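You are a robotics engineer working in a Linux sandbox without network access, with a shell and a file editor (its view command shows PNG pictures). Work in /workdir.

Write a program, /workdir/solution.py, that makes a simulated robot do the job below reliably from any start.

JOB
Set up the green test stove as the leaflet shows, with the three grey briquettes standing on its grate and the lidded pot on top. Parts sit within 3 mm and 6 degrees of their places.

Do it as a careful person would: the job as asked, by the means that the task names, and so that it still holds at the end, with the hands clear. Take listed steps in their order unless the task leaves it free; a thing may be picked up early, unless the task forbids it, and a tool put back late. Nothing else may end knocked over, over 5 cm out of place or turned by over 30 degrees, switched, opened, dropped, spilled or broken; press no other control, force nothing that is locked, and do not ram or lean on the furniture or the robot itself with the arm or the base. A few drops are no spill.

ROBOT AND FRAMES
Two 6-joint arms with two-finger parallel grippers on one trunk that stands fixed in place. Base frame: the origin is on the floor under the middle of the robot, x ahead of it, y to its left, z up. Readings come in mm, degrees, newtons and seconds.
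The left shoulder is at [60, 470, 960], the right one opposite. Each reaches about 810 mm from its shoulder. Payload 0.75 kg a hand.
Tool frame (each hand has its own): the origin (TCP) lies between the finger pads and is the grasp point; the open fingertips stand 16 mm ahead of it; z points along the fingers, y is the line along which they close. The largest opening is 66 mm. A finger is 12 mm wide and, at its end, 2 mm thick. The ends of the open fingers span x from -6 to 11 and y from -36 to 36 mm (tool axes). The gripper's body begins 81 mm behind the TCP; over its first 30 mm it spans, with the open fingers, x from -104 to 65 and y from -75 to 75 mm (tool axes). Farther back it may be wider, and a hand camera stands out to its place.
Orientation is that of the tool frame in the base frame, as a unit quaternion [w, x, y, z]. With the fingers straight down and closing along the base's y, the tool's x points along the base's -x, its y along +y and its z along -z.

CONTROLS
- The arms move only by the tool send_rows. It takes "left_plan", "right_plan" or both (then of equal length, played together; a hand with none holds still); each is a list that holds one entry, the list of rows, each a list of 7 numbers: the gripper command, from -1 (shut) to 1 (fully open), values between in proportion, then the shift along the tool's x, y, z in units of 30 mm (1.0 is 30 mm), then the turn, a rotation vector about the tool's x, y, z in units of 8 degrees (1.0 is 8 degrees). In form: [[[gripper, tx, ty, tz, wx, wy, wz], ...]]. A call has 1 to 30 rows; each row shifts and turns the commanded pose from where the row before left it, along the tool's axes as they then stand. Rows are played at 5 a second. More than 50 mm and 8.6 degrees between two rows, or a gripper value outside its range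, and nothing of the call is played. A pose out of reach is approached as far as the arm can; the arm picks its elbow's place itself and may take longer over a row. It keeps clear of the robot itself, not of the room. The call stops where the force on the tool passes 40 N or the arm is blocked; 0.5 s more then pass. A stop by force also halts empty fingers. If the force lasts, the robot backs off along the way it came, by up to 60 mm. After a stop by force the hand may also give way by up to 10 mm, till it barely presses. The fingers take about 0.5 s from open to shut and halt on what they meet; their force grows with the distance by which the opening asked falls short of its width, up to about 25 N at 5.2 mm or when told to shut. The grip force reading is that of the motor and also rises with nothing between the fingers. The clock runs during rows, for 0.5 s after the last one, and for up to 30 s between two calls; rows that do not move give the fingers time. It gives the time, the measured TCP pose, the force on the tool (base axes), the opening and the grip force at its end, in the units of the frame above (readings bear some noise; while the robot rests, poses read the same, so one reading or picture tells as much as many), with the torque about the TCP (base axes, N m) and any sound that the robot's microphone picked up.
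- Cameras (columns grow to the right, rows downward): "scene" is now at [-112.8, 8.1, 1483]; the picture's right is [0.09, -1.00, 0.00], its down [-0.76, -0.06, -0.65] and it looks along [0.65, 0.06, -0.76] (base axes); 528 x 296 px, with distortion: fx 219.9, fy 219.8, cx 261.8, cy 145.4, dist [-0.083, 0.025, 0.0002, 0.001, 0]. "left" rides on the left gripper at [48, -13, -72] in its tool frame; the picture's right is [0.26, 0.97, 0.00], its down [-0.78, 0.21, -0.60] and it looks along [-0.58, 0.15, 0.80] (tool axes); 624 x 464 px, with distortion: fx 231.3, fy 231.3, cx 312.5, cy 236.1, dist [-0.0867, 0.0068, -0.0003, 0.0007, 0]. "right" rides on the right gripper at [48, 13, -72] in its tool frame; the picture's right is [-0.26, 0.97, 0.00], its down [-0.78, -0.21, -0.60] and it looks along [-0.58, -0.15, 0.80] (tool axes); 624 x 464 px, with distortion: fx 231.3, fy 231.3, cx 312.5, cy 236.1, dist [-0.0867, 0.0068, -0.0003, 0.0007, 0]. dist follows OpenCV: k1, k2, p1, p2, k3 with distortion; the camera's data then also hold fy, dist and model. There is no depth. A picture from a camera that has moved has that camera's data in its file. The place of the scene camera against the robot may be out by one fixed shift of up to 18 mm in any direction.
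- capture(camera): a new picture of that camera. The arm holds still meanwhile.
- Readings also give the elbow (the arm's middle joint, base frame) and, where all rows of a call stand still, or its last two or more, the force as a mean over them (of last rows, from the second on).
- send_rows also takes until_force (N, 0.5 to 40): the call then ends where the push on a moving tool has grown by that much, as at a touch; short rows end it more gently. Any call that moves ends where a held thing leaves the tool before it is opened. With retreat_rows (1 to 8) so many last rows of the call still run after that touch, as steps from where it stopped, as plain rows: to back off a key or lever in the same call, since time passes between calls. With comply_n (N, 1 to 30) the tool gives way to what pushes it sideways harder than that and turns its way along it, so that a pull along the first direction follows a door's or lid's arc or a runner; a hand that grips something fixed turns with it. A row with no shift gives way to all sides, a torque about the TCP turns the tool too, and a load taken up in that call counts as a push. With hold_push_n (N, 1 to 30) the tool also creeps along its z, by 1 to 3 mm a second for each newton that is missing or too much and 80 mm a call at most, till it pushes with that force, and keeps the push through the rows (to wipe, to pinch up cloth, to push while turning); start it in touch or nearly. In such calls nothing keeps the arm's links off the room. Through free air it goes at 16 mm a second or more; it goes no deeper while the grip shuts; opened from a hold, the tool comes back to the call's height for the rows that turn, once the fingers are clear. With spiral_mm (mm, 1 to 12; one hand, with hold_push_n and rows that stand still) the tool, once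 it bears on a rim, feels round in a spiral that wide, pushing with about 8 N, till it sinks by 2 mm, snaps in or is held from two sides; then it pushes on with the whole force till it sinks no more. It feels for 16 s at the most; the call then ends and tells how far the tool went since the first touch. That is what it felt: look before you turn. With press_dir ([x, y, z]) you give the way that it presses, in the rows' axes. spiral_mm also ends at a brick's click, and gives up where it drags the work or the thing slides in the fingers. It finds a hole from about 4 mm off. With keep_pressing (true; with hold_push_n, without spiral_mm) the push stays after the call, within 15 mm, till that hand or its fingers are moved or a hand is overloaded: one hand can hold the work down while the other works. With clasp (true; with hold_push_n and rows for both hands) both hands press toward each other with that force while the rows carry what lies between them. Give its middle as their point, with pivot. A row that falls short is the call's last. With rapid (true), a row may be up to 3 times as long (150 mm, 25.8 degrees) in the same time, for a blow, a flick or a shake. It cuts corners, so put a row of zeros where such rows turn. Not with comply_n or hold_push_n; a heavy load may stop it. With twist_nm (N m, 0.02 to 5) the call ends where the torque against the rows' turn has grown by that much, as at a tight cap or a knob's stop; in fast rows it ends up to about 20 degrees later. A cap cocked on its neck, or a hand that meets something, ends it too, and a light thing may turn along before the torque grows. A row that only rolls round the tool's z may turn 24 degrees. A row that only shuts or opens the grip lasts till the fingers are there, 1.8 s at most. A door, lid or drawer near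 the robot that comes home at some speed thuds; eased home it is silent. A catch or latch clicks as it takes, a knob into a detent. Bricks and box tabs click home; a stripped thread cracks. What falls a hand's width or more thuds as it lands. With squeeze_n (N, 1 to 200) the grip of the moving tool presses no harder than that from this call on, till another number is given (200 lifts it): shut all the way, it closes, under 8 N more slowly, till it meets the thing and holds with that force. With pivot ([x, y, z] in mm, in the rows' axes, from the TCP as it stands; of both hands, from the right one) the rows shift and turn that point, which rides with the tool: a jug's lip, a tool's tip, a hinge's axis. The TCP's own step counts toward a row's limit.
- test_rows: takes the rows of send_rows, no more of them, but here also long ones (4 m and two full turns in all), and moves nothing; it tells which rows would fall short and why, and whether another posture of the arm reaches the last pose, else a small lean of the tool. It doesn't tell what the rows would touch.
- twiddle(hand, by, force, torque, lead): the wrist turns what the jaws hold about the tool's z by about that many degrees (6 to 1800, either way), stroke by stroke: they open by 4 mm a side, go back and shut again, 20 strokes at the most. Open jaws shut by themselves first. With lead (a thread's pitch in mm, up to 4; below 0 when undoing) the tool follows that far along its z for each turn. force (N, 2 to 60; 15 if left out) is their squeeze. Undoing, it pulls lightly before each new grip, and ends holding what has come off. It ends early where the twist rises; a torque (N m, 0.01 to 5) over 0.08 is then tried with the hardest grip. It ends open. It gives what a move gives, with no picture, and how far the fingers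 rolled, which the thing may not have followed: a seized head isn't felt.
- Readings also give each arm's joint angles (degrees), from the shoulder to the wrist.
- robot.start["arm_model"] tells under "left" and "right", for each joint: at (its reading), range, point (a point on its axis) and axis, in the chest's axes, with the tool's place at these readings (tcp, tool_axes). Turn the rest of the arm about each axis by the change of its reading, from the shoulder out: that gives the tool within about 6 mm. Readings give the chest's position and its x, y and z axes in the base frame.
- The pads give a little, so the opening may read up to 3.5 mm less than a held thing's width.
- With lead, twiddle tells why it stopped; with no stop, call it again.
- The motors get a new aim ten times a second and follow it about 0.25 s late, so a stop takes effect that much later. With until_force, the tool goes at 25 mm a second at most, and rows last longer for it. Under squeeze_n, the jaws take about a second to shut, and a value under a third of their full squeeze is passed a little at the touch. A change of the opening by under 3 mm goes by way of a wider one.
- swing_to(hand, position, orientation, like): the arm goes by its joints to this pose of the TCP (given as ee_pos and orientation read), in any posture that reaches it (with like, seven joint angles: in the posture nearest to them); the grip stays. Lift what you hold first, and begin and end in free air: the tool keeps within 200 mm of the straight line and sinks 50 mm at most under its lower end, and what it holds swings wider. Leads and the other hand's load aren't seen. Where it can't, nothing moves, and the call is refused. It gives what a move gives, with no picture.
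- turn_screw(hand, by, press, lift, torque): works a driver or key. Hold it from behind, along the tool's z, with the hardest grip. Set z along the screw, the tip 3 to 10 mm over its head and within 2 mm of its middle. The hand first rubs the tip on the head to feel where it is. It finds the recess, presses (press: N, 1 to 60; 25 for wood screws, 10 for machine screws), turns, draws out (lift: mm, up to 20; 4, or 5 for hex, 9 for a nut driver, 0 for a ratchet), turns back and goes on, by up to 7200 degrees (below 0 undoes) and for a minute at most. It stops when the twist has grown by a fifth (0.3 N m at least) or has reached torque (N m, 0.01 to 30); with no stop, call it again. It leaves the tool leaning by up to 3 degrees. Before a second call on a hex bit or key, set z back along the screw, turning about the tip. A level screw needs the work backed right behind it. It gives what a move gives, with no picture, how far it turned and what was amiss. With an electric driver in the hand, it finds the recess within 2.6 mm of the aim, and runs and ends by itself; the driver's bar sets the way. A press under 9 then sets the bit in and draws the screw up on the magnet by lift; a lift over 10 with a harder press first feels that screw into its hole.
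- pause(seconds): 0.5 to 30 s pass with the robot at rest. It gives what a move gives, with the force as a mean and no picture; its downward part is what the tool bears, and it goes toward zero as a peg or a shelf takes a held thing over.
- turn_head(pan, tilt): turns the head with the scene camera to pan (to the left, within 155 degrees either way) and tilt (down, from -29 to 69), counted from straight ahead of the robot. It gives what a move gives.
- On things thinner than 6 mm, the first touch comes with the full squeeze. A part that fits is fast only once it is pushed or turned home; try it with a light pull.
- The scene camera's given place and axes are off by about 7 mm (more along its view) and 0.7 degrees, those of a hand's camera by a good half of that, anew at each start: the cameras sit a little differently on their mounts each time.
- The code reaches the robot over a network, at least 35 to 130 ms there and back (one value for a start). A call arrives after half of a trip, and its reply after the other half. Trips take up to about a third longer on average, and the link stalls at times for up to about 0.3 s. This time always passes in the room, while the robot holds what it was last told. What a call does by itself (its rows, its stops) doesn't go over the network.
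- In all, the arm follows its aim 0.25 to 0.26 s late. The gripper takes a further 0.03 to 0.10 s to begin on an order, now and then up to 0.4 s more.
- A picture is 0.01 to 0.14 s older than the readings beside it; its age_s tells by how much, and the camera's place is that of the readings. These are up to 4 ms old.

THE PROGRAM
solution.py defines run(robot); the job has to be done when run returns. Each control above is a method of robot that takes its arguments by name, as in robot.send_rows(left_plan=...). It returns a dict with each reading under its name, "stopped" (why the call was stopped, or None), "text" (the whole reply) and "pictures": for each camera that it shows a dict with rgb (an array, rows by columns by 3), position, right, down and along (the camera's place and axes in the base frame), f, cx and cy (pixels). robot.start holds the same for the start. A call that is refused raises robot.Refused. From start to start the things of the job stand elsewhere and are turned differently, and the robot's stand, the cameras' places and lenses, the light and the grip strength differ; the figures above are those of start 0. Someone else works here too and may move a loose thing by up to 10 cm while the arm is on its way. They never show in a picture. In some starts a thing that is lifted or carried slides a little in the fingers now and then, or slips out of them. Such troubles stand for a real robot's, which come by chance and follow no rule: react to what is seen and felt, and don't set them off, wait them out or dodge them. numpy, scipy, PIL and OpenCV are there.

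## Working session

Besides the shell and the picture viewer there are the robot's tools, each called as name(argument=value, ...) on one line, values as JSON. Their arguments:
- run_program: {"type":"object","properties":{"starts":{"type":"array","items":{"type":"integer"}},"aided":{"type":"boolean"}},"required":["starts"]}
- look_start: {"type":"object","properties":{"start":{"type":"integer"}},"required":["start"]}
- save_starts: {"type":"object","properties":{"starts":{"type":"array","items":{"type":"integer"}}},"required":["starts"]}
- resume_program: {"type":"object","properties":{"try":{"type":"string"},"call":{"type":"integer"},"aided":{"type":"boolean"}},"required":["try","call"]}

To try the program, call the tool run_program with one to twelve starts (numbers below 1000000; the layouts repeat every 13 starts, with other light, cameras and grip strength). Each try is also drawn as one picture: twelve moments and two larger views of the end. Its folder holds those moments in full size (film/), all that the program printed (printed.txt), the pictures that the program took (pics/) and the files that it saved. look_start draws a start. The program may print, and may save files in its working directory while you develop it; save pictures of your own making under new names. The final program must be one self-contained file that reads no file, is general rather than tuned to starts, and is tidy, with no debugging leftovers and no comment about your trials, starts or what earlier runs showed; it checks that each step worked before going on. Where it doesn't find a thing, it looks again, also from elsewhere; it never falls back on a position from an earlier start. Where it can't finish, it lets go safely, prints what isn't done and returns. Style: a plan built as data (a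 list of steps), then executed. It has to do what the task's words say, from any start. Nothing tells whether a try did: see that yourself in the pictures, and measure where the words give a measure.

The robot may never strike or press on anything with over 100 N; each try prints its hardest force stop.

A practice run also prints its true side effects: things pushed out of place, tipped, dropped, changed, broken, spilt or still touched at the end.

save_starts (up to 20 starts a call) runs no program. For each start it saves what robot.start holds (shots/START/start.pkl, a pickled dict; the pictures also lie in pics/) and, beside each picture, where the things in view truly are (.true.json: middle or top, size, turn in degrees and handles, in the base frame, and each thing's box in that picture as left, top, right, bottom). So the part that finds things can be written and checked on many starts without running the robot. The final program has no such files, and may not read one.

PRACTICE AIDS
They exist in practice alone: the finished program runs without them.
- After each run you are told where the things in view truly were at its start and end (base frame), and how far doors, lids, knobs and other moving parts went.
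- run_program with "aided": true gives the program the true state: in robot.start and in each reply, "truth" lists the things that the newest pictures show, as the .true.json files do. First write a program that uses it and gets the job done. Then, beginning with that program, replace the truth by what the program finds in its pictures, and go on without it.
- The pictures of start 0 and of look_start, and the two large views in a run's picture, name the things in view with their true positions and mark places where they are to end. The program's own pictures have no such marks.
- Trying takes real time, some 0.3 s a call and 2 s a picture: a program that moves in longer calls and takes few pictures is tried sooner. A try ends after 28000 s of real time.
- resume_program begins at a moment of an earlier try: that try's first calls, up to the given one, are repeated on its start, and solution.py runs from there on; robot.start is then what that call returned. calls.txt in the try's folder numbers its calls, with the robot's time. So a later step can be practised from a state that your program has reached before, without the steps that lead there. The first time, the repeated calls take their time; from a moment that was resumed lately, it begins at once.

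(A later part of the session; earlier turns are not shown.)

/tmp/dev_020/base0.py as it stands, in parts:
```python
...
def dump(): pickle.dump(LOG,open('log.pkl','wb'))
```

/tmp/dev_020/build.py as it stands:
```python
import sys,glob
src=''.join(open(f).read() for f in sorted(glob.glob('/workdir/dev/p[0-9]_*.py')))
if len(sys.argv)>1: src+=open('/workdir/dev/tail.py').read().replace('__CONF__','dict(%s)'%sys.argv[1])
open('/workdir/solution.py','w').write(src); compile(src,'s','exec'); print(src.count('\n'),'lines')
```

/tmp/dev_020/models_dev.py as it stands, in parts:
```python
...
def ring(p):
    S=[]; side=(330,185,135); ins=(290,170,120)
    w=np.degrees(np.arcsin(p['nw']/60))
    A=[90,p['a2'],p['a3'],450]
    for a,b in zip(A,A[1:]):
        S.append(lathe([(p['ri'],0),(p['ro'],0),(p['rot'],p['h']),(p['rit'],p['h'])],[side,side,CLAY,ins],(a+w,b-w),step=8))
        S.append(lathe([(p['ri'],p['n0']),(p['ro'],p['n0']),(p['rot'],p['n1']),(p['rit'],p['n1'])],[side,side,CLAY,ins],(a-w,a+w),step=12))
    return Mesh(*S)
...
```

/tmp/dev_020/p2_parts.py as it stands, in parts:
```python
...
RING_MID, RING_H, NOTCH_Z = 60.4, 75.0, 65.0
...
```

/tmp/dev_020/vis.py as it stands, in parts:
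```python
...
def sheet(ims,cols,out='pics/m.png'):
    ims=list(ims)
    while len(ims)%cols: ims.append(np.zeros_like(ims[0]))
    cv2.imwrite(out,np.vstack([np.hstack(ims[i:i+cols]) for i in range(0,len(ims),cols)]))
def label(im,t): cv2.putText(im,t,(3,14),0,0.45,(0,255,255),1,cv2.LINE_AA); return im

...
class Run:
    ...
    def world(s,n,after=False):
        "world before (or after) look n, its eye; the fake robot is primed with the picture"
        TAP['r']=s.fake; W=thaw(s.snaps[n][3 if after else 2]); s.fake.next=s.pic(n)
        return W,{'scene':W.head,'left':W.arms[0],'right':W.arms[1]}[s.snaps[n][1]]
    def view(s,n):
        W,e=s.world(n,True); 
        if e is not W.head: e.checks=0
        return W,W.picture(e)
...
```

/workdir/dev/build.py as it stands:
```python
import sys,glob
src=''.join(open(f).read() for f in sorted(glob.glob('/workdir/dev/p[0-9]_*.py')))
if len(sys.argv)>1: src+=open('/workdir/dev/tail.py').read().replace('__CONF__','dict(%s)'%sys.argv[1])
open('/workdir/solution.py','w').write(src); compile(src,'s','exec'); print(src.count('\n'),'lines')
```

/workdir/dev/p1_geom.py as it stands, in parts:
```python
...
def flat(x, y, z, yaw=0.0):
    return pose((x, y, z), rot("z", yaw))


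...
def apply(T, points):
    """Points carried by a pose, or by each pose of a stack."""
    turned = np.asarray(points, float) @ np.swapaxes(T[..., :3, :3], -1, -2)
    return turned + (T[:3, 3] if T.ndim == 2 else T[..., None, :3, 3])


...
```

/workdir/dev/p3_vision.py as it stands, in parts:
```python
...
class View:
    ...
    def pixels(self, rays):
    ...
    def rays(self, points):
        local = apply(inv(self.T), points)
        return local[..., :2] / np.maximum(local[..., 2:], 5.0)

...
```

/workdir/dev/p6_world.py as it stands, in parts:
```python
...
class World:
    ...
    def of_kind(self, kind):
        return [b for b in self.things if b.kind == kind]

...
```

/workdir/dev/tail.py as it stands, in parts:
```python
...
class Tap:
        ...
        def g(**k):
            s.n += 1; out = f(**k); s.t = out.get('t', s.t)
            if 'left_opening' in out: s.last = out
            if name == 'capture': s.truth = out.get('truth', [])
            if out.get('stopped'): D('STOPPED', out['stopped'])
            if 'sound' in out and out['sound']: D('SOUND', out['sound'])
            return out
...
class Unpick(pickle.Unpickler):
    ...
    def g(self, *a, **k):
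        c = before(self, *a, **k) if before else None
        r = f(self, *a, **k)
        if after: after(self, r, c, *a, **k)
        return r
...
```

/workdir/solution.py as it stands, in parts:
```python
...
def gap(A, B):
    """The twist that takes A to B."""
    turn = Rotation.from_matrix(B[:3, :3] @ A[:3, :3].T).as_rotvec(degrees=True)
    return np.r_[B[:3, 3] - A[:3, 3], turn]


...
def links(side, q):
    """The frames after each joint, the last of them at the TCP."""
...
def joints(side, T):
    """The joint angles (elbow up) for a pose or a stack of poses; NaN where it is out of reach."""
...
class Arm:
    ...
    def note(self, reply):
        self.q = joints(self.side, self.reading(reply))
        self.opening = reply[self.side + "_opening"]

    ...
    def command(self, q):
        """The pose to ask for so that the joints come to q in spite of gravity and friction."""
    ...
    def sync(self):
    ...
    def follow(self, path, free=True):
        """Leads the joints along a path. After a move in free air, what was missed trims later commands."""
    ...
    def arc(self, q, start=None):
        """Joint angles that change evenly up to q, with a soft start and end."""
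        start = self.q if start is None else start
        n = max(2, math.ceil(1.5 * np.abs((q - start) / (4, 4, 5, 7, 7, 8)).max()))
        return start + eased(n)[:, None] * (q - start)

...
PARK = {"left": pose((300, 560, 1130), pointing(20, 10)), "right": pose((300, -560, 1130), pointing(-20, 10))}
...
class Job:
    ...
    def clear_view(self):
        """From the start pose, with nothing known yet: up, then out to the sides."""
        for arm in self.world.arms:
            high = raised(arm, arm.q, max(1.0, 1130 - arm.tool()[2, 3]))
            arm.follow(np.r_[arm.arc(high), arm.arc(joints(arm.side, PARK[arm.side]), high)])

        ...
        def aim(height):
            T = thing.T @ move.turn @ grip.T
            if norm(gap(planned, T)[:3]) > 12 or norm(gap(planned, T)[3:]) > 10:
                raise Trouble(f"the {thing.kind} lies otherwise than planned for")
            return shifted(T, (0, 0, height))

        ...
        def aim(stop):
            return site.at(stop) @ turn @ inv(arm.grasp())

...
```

View /workdir/pics/m.png

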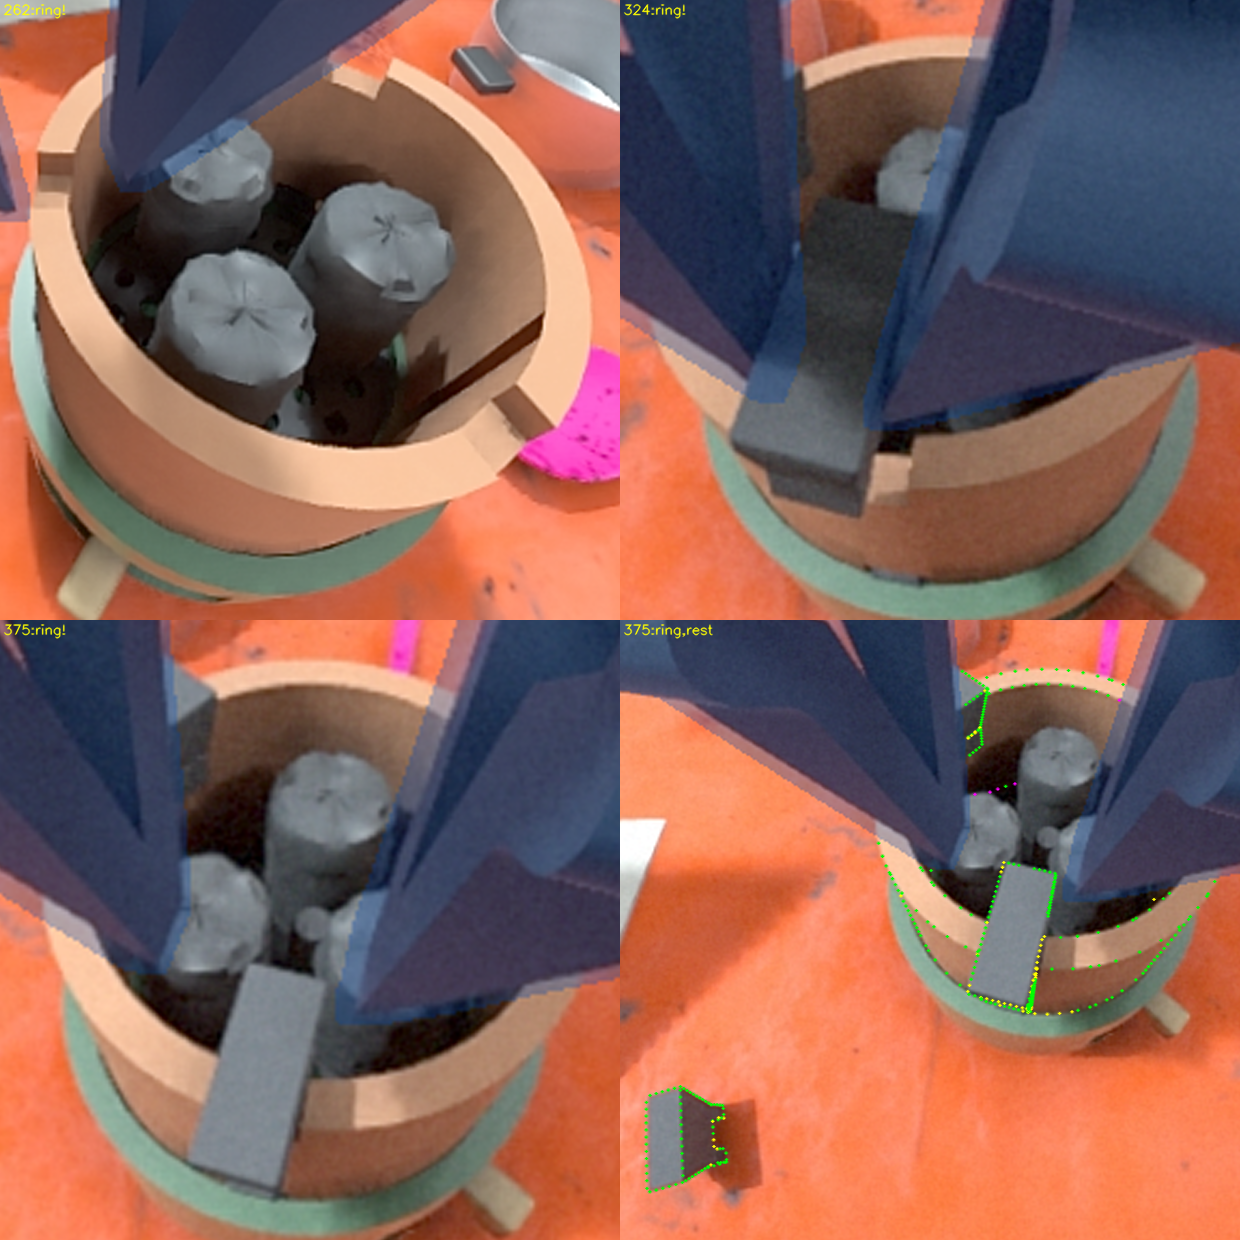

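```bash
cd /workdir && cat > /tmp/a.py <<'E'
exec(open('dev/vis.py').read())
ims=[]
for r,n,As in (('021_start11',262,(90,210,330)),('021_start11',246,()),('020_',318,(90,210,330)),('021_start11',297,(210,330))):
    R=Run(r)
    if n not in R.snaps: continue
    W,v=R.view(n); ring=W.of_kind('ring')[0]
    for a in As:
        s=10; g=np.stack(np.meshgrid(np.arange(-15,15,1/s),np.arange(-15,15,1/s)),-1)
        P=np.dstack([RING_MID+g[...,1],g[...,0],np.full(g.shape[:2],RING_H)])
        uv=v.pixels(v.rays(apply(ring.T@flat(0,0,0,a),P))).astype(np.float32)
        im=cv2.remap(v.rgb[:,:,::-1].astype(np.uint8),uv[...,0],uv[...,1],cv2.INTER_CUBIC)
        for y in (-9,-8,8,9):
            for x in range(0,300,12): cv2.circle(im,(150+y*s,x),1,(0,255,0) if abs(y)==8 else (255,0,0),-1)
        ims.append(label(im,'%d %d'%(n,a)))
sheet(ims,4)
E
OMP_NUM_THREADS=1 python3 /tmp/a.py && echo ok
```

```text
ok
```

View /workdir/pics/m.png

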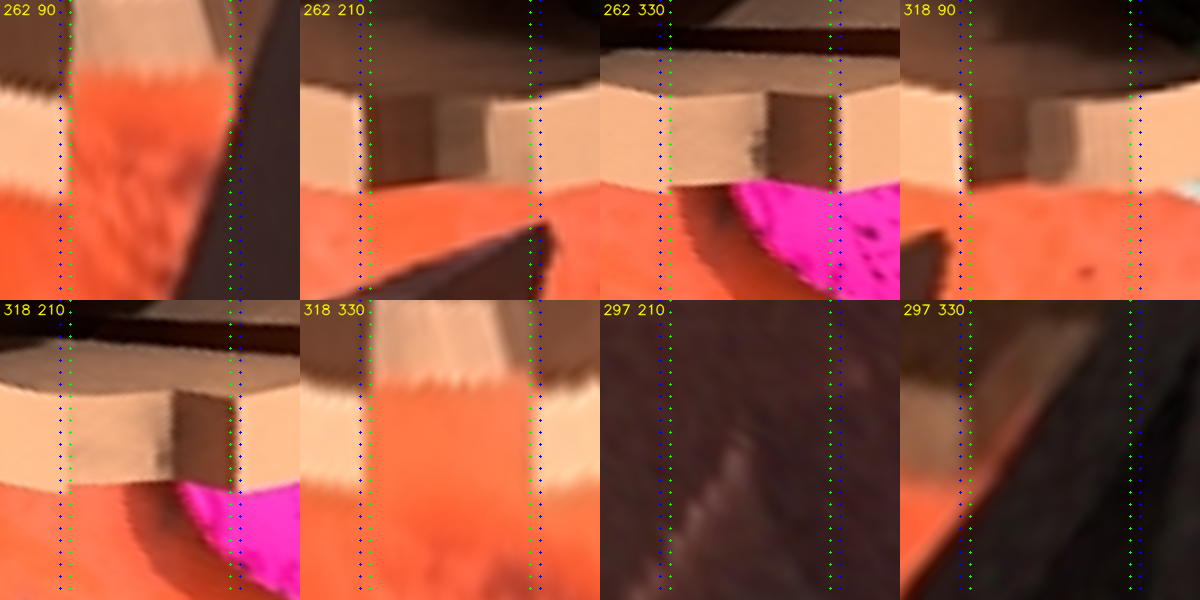

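```bash
cd /workdir && cat > dev/x_fric.py <<'E'

def run(robot):
    import pickle
    job = Job(robot); job.clear_view(); out = []
    for arm in job.world.arms[::-1]:
        s = 1 if arm.side == 'right' else -1
        for q2, q3 in ((5, 95), (25, 75), (45, 50), (58, 36))[::1 if s > 0 else 3]:
            q = np.array([55. * s, q2, q3, 0, 25, 0])
            try: arm.follow(arm.arc(q), False)
            except Trouble as t: print(arm.side, q2, t); continue
            arm.lean = np.zeros(6); base = joints(arm.side, arm.command(q))
            for j, step in ((1, 0.6), (2, 0.35)):
                for k in (1, 2, 3, 4, 5, 4, 3, 2, 1, 0, -1, -2, -3, -4, -5, -4, -3, -2, -1, 0):
                    c = base + np.eye(6)[j] * k * step; T = links(arm.side, c)[-1]
                    if arm.aim is None: arm.sync()
                    w = gap(arm.aim, T); R = arm.aim[:3, :3].T; arm.aim = T
                    r = robot.send_rows(**{arm.side + '_plan': [[[1, *(R @ w[:3] / 30).tolist(), *(R @ w[3:] / 8).tolist()]]]}); arm.note(r)
                    if r['stopped']: arm.aim = None
                    out.append((arm.side, q, j, c, arm.q, r[arm.side + '_force'], r['stopped']))
        arm.follow(arm.arc(joints(arm.side, PARK[arm.side])))
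    pickle.dump(out, open('log.pkl', 'wb'))
E
cp solution.py /tmp/sol_021.py; python3 dev/build.py && cat dev/x_fric.py >> solution.py
```

```text
1683 lines
```

run_program(starts=[8,11], aided=true)

```text
start 8: the program ran to its end; ended at 262 s after 261 calls; force stops 3, the hardest at 40 N; side effects: none; picture: runs/022_start8/film.png
truly, at the start (base frame, mm): silver ash pan middle [391.0, -185.0, 764.0], turned -68.0 degrees; black grate middle [551.0, 325.0, 774.0], turned -100.0 degrees; grey test briquette middle [343.0, -73.0, 783.0], turned -93.0 degrees; grey test briquette middle [413.0, -45.0, 783.0], turned 172.0 degrees; grey test briquette middle [521.0, -171.0, 783.0], turned 77.0 degrees; clay fire ring middle [516.0, -43.0, 787.0], turned -93.0 degrees; black pot rest middle [356.0, 50.0, 770.0], turned -16.0 degrees; black pot rest middle [344.0, 165.0, 770.0], turned 14.0 degrees; black pot rest middle [395.0, 287.0, 770.0], turned -165.0 degrees; silver test pot middle [738.0, 248.0, 780.0], turned 173.0 degrees; silver pot lid middle [660.0, -93.0, 768.0], turned -91.0 degrees; green stove body middle [500.0, 150.0, 785.0], turned -45.0 degrees; pink serving spoon middle [697.0, 87.0, 757.0], turned 166.0 degrees
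truly, at the end (base frame, mm): silver ash pan middle [391.0, -185.0, 764.0], turned -68.0 degrees; black grate middle [551.0, 325.0, 774.0], turned -100.0 degrees; grey test briquette middle [343.0, -73.0, 783.0], turned -93.0 degrees; grey test briquette middle [413.0, -45.0, 783.0], turned 172.0 degrees; grey test briquette middle [521.0, -171.0, 783.0], turned 77.0 degrees; clay fire ring middle [516.0, -43.0, 787.0], turned -93.0 degrees; black pot rest middle [356.0, 50.0, 770.0], turned -16.0 degrees; black pot rest middle [344.0, 165.0, 770.0], turned 14.0 degrees; black pot rest middle [395.0, 287.0, 770.0], turned -165.0 degrees; silver test pot middle [738.0, 248.0, 780.0], turned 173.0 degrees; silver pot lid middle [660.0, -93.0, 768.0], turned -91.0 degrees; stove leaflet middle [487.0, 612.0, 883.0], turned -90.0 degrees

start 11: the program ran to its end; ended at 249 s after 257 calls; force stops 0; side effects: none; picture: runs/022_start11/film.png
truly, at the start (base frame, mm): silver ash pan middle [303.0, -267.0, 764.0], turned 4.0 degrees; black grate middle [391.0, 222.0, 774.0], turned -90.0 degrees; grey test briquette middle [458.0, -261.0, 783.0], turned 104.0 degrees; grey test briquette middle [470.0, -340.0, 783.0], turned -136.0 degrees; grey test briquette middle [387.0, -332.0, 783.0], turned 173.0 degrees; clay fire ring middle [423.0, -149.0, 787.0], turned -90.0 degrees; black pot rest middle [287.0, 217.0, 770.0], turned 18.0 degrees; black pot rest middle [258.0, 142.0, 770.0], turned -92.0 degrees; black pot rest middle [246.0, 76.0, 770.0], turned -82.0 degrees; silver test pot middle [660.0, 148.0, 780.0], turned -6.0 degrees; silver pot lid middle [595.0, -146.0, 768.0], turned -99.0 degrees; green stove body middle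 [400.0, 50.0, 785.0], turned -45.0 degrees; pink serving spoon middle [597.0, -12.0, 757.0], turned 166.0 degrees
truly, at the end (base frame, mm): silver ash pan middle [303.0, -267.0, 764.0], turned 4.0 degrees; black grate middle [391.0, 222.0, 774.0], turned -90.0 degrees; grey test briquette middle [458.0, -261.0, 783.0], turned 104.0 degrees; grey test briquette middle [470.0, -340.0, 783.0], turned -136.0 degrees; grey test briquette middle [387.0, -332.0, 783.0], turned 173.0 degrees; clay fire ring middle [423.0, -149.0, 787.0], turned -90.0 degrees; black pot rest middle [287.0, 217.0, 770.0], turned 18.0 degrees; black pot rest middle [258.0, 142.0, 770.0], turned -92.0 degrees; black pot rest middle [246.0, 76.0, 770.0], turned -82.0 degrees; silver test pot middle [660.0, 148.0, 780.0], turned -6.0 degrees; silver pot lid middle [595.0, -146.0, 768.0], turned -99.0 degrees; stove leaflet middle [370.0, 514.0, 883.0], turned -89.0 degrees
```

```bash
cd /workdir && ls dev && wc -l dev/p*.py && cat dev/x_fric.py
```

```text
base0.py
build.py
cam0.py
e1.py
e2.py
e3.py
e4.py
e5.py
e6.py
e7.py
e8.py
ed.py
f1.py
f2.py
g1.py
g2.py
g3.py
g4.py
g5.py
k1.py
k2.py
k3.py
k4.py
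k5.py
k6.py
k7.py
kin.pkl
kin.py
kin_007_start0.pkl
kin_007_start1.pkl
kin_007_start3.pkl
layouts.pkl
models_dev.py
mont.py
old_p3.py
p1_geom.py
p2_parts.py
p3_vision.py
p4_kin.py
p5_arm.py
p6_world.py
p7_clear.py
p8_job.py
s1.py
shape.py
show.py
t1.py
t2.py
t3.py
t4.py
t5.py
t6.py
t7.py
t8.py
t9.py
tail.py
vis.py
x_fric.py
  171 dev/p1_geom.py
   78 dev/p2_parts.py
  262 dev/p3_vision.py
   54 dev/p4_kin.py
  173 dev/p5_arm.py
  277 dev/p6_world.py
  280 dev/p7_clear.py
  388 dev/p8_job.py
 1683 total

def run(robot):
    import pickle
    job = Job(robot); job.clear_view(); out = []
    for arm in job.world.arms[::-1]:
        s = 1 if arm.side == 'right' else -1
        for q2, q3 in ((5, 95), (25, 75), (45, 50), (58, 36))[::1 if s > 0 else 3]:
            q = np.array([55. * s, q2, q3, 0, 25, 0])
            try: arm.follow(arm.arc(q), False)
            except Trouble as t: print(arm.side, q2, t); continue
            arm.lean = np.zeros(6); base = joints(arm.side, arm.command(q))
            for j, step in ((1, 0.6), (2, 0.35)):
                for k in (1, 2, 3, 4, 5, 4, 3, 2, 1, 0, -1, -2, -3, -4, -5, -4, -3, -2, -1, 0):
                    c = base + np.eye(6)[j] * k * step; T = links(arm.side, c)[-1]
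                    if arm.aim is None: arm.sync()
                    w = gap(arm.aim, T); R = arm.aim[:3, :3].T; arm.aim = T
                    r = robot.send_rows(**{arm.side + '_plan': [[[1, *(R @ w[:3] / 30).tolist(), *(R @ w[3:] / 8).tolist()]]]}); arm.note(r)
                    if r['stopped']: arm.aim = None
                    out.append((arm.side, q, j, c, arm.q, r[arm.side + '_force'], r['stopped']))
        arm.follow(arm.arc(joints(arm.side, PARK[arm.side])))
    pickle.dump(out, open('log.pkl', 'wb'))
```

```bash
cd /workdir && cat dev/p4_kin.py dev/p5_arm.py
```

```text
# ---------------------------------------------------------------- the arm's geometry

UPPER, CRANK, FORE, WRIST = 300.0, 59.5, 300.0, 199.7
SHOULDER = {"left": np.array([60.0, 470.0, 960.0]), "right": np.array([60.0, -470.0, 960.0])}
JOINT_LOW = np.array([-170, -95, 24, -150, 10, -170])
JOINT_HIGH = np.array([170, 71.3, 165, 150, 120, 170])


def turns(axis, degrees, offset=(0, 0, 0)):
    """Poses turned about y or z by an angle or by each of an array of angles."""
    c, s = np.cos(np.radians(degrees)), np.sin(np.radians(degrees))
    a, b = (0, 1) if axis == "z" else (2, 0)
    T = np.tile(pose(offset), np.shape(degrees) + (1, 1))
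    T[..., a, a], T[..., a, b], T[..., b, a], T[..., b, b] = c, -s, s, c
    return T


def links(side, q):
    """The frames after each joint, the last of them at the TCP."""
    T, frames = pose(SHOULDER[side]), []
    offsets = [(0, 0, 0), (0, 0, 0), (CRANK, 0, UPPER), (0, 0, FORE), (0, 0, 0), (0, 0, WRIST)]
    for axis, angle, offset in zip("zyyzyz", np.moveaxis(q, -1, 0), offsets):
        T = T @ turns(axis, angle, offset)
        frames.append(T)
    return frames


def joints(side, T):
    """The joint angles (elbow up) for a pose or a stack of poses; NaN where it is out of reach."""
    R = T[..., :3, :3]
    w = T[..., :3, 3] - WRIST * R[..., :, 2] - SHOULDER[side]
    out, upper, crank = np.hypot(w[..., 0], w[..., 1]), math.hypot(UPPER, CRANK), math.atan2(CRANK, UPPER)
    cos = (out ** 2 + w[..., 2] ** 2 - upper ** 2 - FORE ** 2) / (2 * upper * FORE)
    bend = np.arccos(np.where(np.abs(cos) <= 1, cos, np.nan))
    lean = np.arctan2(out, w[..., 2]) - np.arctan2(FORE * np.sin(bend), upper + FORE * np.cos(bend))
    q1, q2, q3 = np.degrees([np.arctan2(w[..., 1], w[..., 0]), lean - crank, bend + crank])
    W = np.swapaxes(turns("z", q1) @ turns("y", q2 + q3), -1, -2)[..., :3, :3] @ R
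    wrist = np.degrees([np.arctan2(W[..., 1, 2], W[..., 0, 2]), np.arccos(np.clip(W[..., 2, 2], -1, 1)),
                        np.arctan2(W[..., 2, 1], -W[..., 2, 0])])
    return np.stack([q1, q2, q3, *wrist], -1)


def strain(q):
    """A cost that grows as joints near their limits, and is infinite out of reach."""
    room = np.nan_to_num(np.minimum(q - JOINT_LOW, JOINT_HIGH - q), nan=-1)
    cost = 3 * (np.maximum(1 - room / (20, 18, 22, 60, 20, 50), 0) ** 2).sum(-1) + ((q[..., 3] / 90) ** 2 + (q[..., 5] / 250) ** 2)
    return np.where(room.min(-1) > 2, cost, np.inf)


def pointing(heading, pitch=0.0):
    """Fingers down, then leant by pitch so that they point toward the heading; they close across it."""
    return rot("z", heading) @ rot("y", -pitch) @ np.diag([-1.0, 1.0, -1.0])


# ---------------------------------------------------------------- driving an arm

WEIGHTS = np.array([0.00166, 0.00127, 0.0009])      # at elbow, wrist and TCP: degrees of shoulder sag per mm of lever
LOADS = {"pan": 0.0003, "grate": 0.0012, "briquette": 0.0003, "ring": 0.0015, "rest": 0.0002, "pot": 0.001, "lid": 0.0005}
SOFTNESS = np.array([0, 1, 0.66, 3.0, 2.0, 0])      # of each joint, against the shoulder
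FRICTION = np.array([0.13, 0.38, 0.25, 0.1, 0.1, 0.16])    # degrees by which each joint trails its command
SLIP = 0.12                                                 # degrees of motion over which that builds up


class Trouble(Exception):
    """A move did not go as meant; the step is taken up again from what can be seen."""


def eased(n):
    t = np.arange(1, n + 1) / n
    return t * t * (3 - 2 * t)


class Arm:
    """One arm: where it truly is for given readings, and what to command so that it gets to given readings."""

    DOUBT = (0.7, 0.7, 0.7, 3.5, 3, 3.5, 6, 6, 3, 2, 2, 2, 0.25, 0.25, 0.25)

    def __init__(self, robot, side):
        self.robot, self.side = robot, side
        self.error = np.zeros(15)               # joint zeros, shift of the base, twist of the camera on its mount
        self.nominal = inv(self.reading(robot.start)) @ View(robot.start["pictures"][side]).T
        self.checks = 3                         # pictures in which the fingers are yet to be fitted
        self.aim = None                         # the commanded pose, where it is known
        self.lean, self.trim = np.zeros(6), np.zeros(6)
        self.grip, self.travel = 1.0, 0.0
        self.load, self.hold = None, None       # the thing held, and its pose as the camera has it
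        self.width, self.dropped = 0.0, False   # the opening at which it was gripped, and whether it has slipped out
        self.trail = []                         # joint angles on the way into a tight place
        self.note(robot.start)

    def reading(self, reply):
        w, x, y, z = reply[self.side + "_orientation"]
        return pose(reply[self.side + "_ee_pos"], Rotation.from_quat([x, y, z, w]).as_matrix())

    def note(self, reply):
        self.q = joints(self.side, self.reading(reply))
        self.opening = reply[self.side + "_opening"]

    def correct(self, step):
        self.error = self.error + step

    def tool(self, error=None):
        """The true pose of the TCP."""
        error = self.error if error is None else error
        return shifted(links(self.side, self.q + error[:6])[-1], error[6:9])

    def frames(self, q):
        """The true poses of the links for joint readings or a stack of them."""
        return [shifted(T, self.error[6:9]) for T in links(self.side, q + self.error[:6])]

    def camera(self, error=None):
        error = self.error if error is None else error
        return self.tool(error) @ nudged(self.nominal, error[9:])

    def grasp(self):
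        """The pose of the load in the tool's frame."""
        return nudged(self.nominal, self.error[9:]) @ self.hold

    def slope(self, of):
        """How the pose of the tool or the camera changes with each of the arm's errors."""
        here = of()
        return np.array([gap(here, of(self.error + 0.01 * e)) / 0.01 for e in np.eye(15)]).T

    def solve(self, T):
        """The joint readings at which the TCP truly has this pose (or stack of poses)."""
        return joints(self.side, shifted(T, -self.error[6:9])) - self.error[:6]

    def command(self, q):
        """The pose to ask for so that the joints come to q in spite of gravity and friction."""
        frames = np.array(links(self.side, q))
        weights, centres, sag = WEIGHTS, frames[[2, 4, 5], :3, 3], np.zeros(6)
        if self.load:
            weights, centres = np.r_[weights, LOADS[self.load.kind]], np.r_[centres, apply(frames[5] @ self.grasp(), [(0, 0, 20)])]
        for j, column in ((1, 1), (2, 1), (3, 2), (4, 1)):
            moment = np.cross(centres - frames[j, :3, 3], (0, 0, -1)) @ frames[j, :3, column]
            sag[j] = SOFTNESS[j] * (weights * moment)[(j > 1) + (j > 2):].sum()
        band = FRICTION + 0.57 * np.abs(sag) * (0, 1, 0, 0, 0, 0)
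        return links(self.side, q - sag + band * self.lean + self.trim)[-1]

    def sync(self):
        self.lean = np.zeros(6)
        self.aim = self.command(self.q)
        x, y, z, w = Rotation.from_matrix(self.aim[:3, :3]).as_quat().tolist()
        try:
            self.note(self.robot.swing_to(hand=self.side, position=self.aim[:3, 3].tolist(), orientation=[w, x, y, z]))
        except self.robot.Refused:
            self.aim = links(self.side, self.q)[-1]

    def play(self, poses):
        """Sends rows that lead the commanded pose through these poses."""
        rows = []
        for T in poses:
            whole = gap(self.aim, T)
            parts = max(1, math.ceil(norm(whole[:3]) / 45), math.ceil(norm(whole[3:]) / 8))
            for _ in range(parts):
                R = self.aim[:3, :3].T
                rows.append([self.grip, *(R @ whole[:3] / parts / 30).tolist(), *(R @ whole[3:] / parts / 8).tolist()])
                self.aim = nudged(self.aim, whole / parts)
        for first in range(0, len(rows), 30):
            try:
                reply = self.robot.send_rows(**{self.side + "_plan": [rows[first:first + 30]]})
                self.note(reply)
            except self.robot.Refused as refusal:
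                reply = {"stopped": str(refusal)}
            self.dropped = bool(self.load) and (self.opening < 0.5 * self.width or "left the tool" in str(reply["stopped"]))
            if reply["stopped"] or self.dropped:
                self.aim = None
                raise Trouble(f"the {self.load.kind} slipped out" if self.dropped else f"the {self.side} arm {reply['stopped']}")

    def follow(self, path, free=True):
        """Leads the joints along a path. After a move in free air, what was missed trims later commands."""
        if not np.isfinite(path).all():
            raise Trouble(f"the way leads out of the {self.side} arm's reach")
        if self.aim is None:
            self.sync()
        path, poses = np.r_[[self.q], path], []
        for i in range(int(len(path) == 2), len(path)):
            ahead = path[min(i + 2, len(path) - 1)] - path[max(i - 1, 0)]
            self.lean = np.clip(ahead / SLIP + self.lean * (len(path) > 2), -1, 1)
            poses.append(self.command(path[i]))
        self.lean[1] = 0                        # else the shoulder creeps on
        self.play(poses + [poses[-1], self.command(path[-1])])
        self.travel += np.abs(np.diff(path, axis=0)).max(1).sum()
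        if free:
            self.trim = np.clip(self.trim + 0.2 * np.clip(path[-1] - self.q, -0.6, 0.6), -1.5, 1.5)

    def line(self, T, step=20.0, start=None):
        """Joint angles along the straight way to a pose, with a soft start and end."""
        start = self.tool() if start is None else start
        whole = gap(start, T)
        n = max(2, math.ceil(1.5 * max(norm(whole[:3]), 4 * norm(whole[3:])) / step))
        return self.solve(nudged(start, eased(n)[:, None] * whole))

    def arc(self, q, start=None):
        """Joint angles that change evenly up to q, with a soft start and end."""
        start = self.q if start is None else start
        n = max(2, math.ceil(1.5 * np.abs((q - start) / (4, 4, 5, 7, 7, 8)).max()))
        return start + eased(n)[:, None] * (q - start)

    def settle(self, T, within, point=(0, 0, 0), tries=4):
        """Goes to a pose and corrects till a point of the tool lies sideways within so many mm of its aim."""
        for _ in range(tries):
            far = norm(gap(self.tool(), T)) > 4
            if not far and norm((apply(self.tool(), point) - apply(T, point)) * (1, 1, 0.5)) < within:
                break
            self.follow(self.line(T, 12) if far else self.solve(T)[None])

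    def back_out(self, keep=0):
        """Retraces the way into a tight place, up to its stop of this number."""
        stops, self.trail = [self.q, *self.trail[keep:][::-1]], self.trail[:keep]
        if len(stops) > 1:
            self.follow(np.concatenate([self.arc(b, a) for a, b in zip(stops, stops[1:])]), False)

    def relax(self):
        """The command that leaves the joints at rest where they are."""
        if self.aim is None:
            self.sync()
        self.lean = np.zeros(6)
        return self.command(self.q)

    def jaws(self, opening):
        rest = self.relax()
        self.play([rest])
        self.grip = float(np.clip(opening / 33 - 1, -1, 1))
        self.play([rest] * 3)
```

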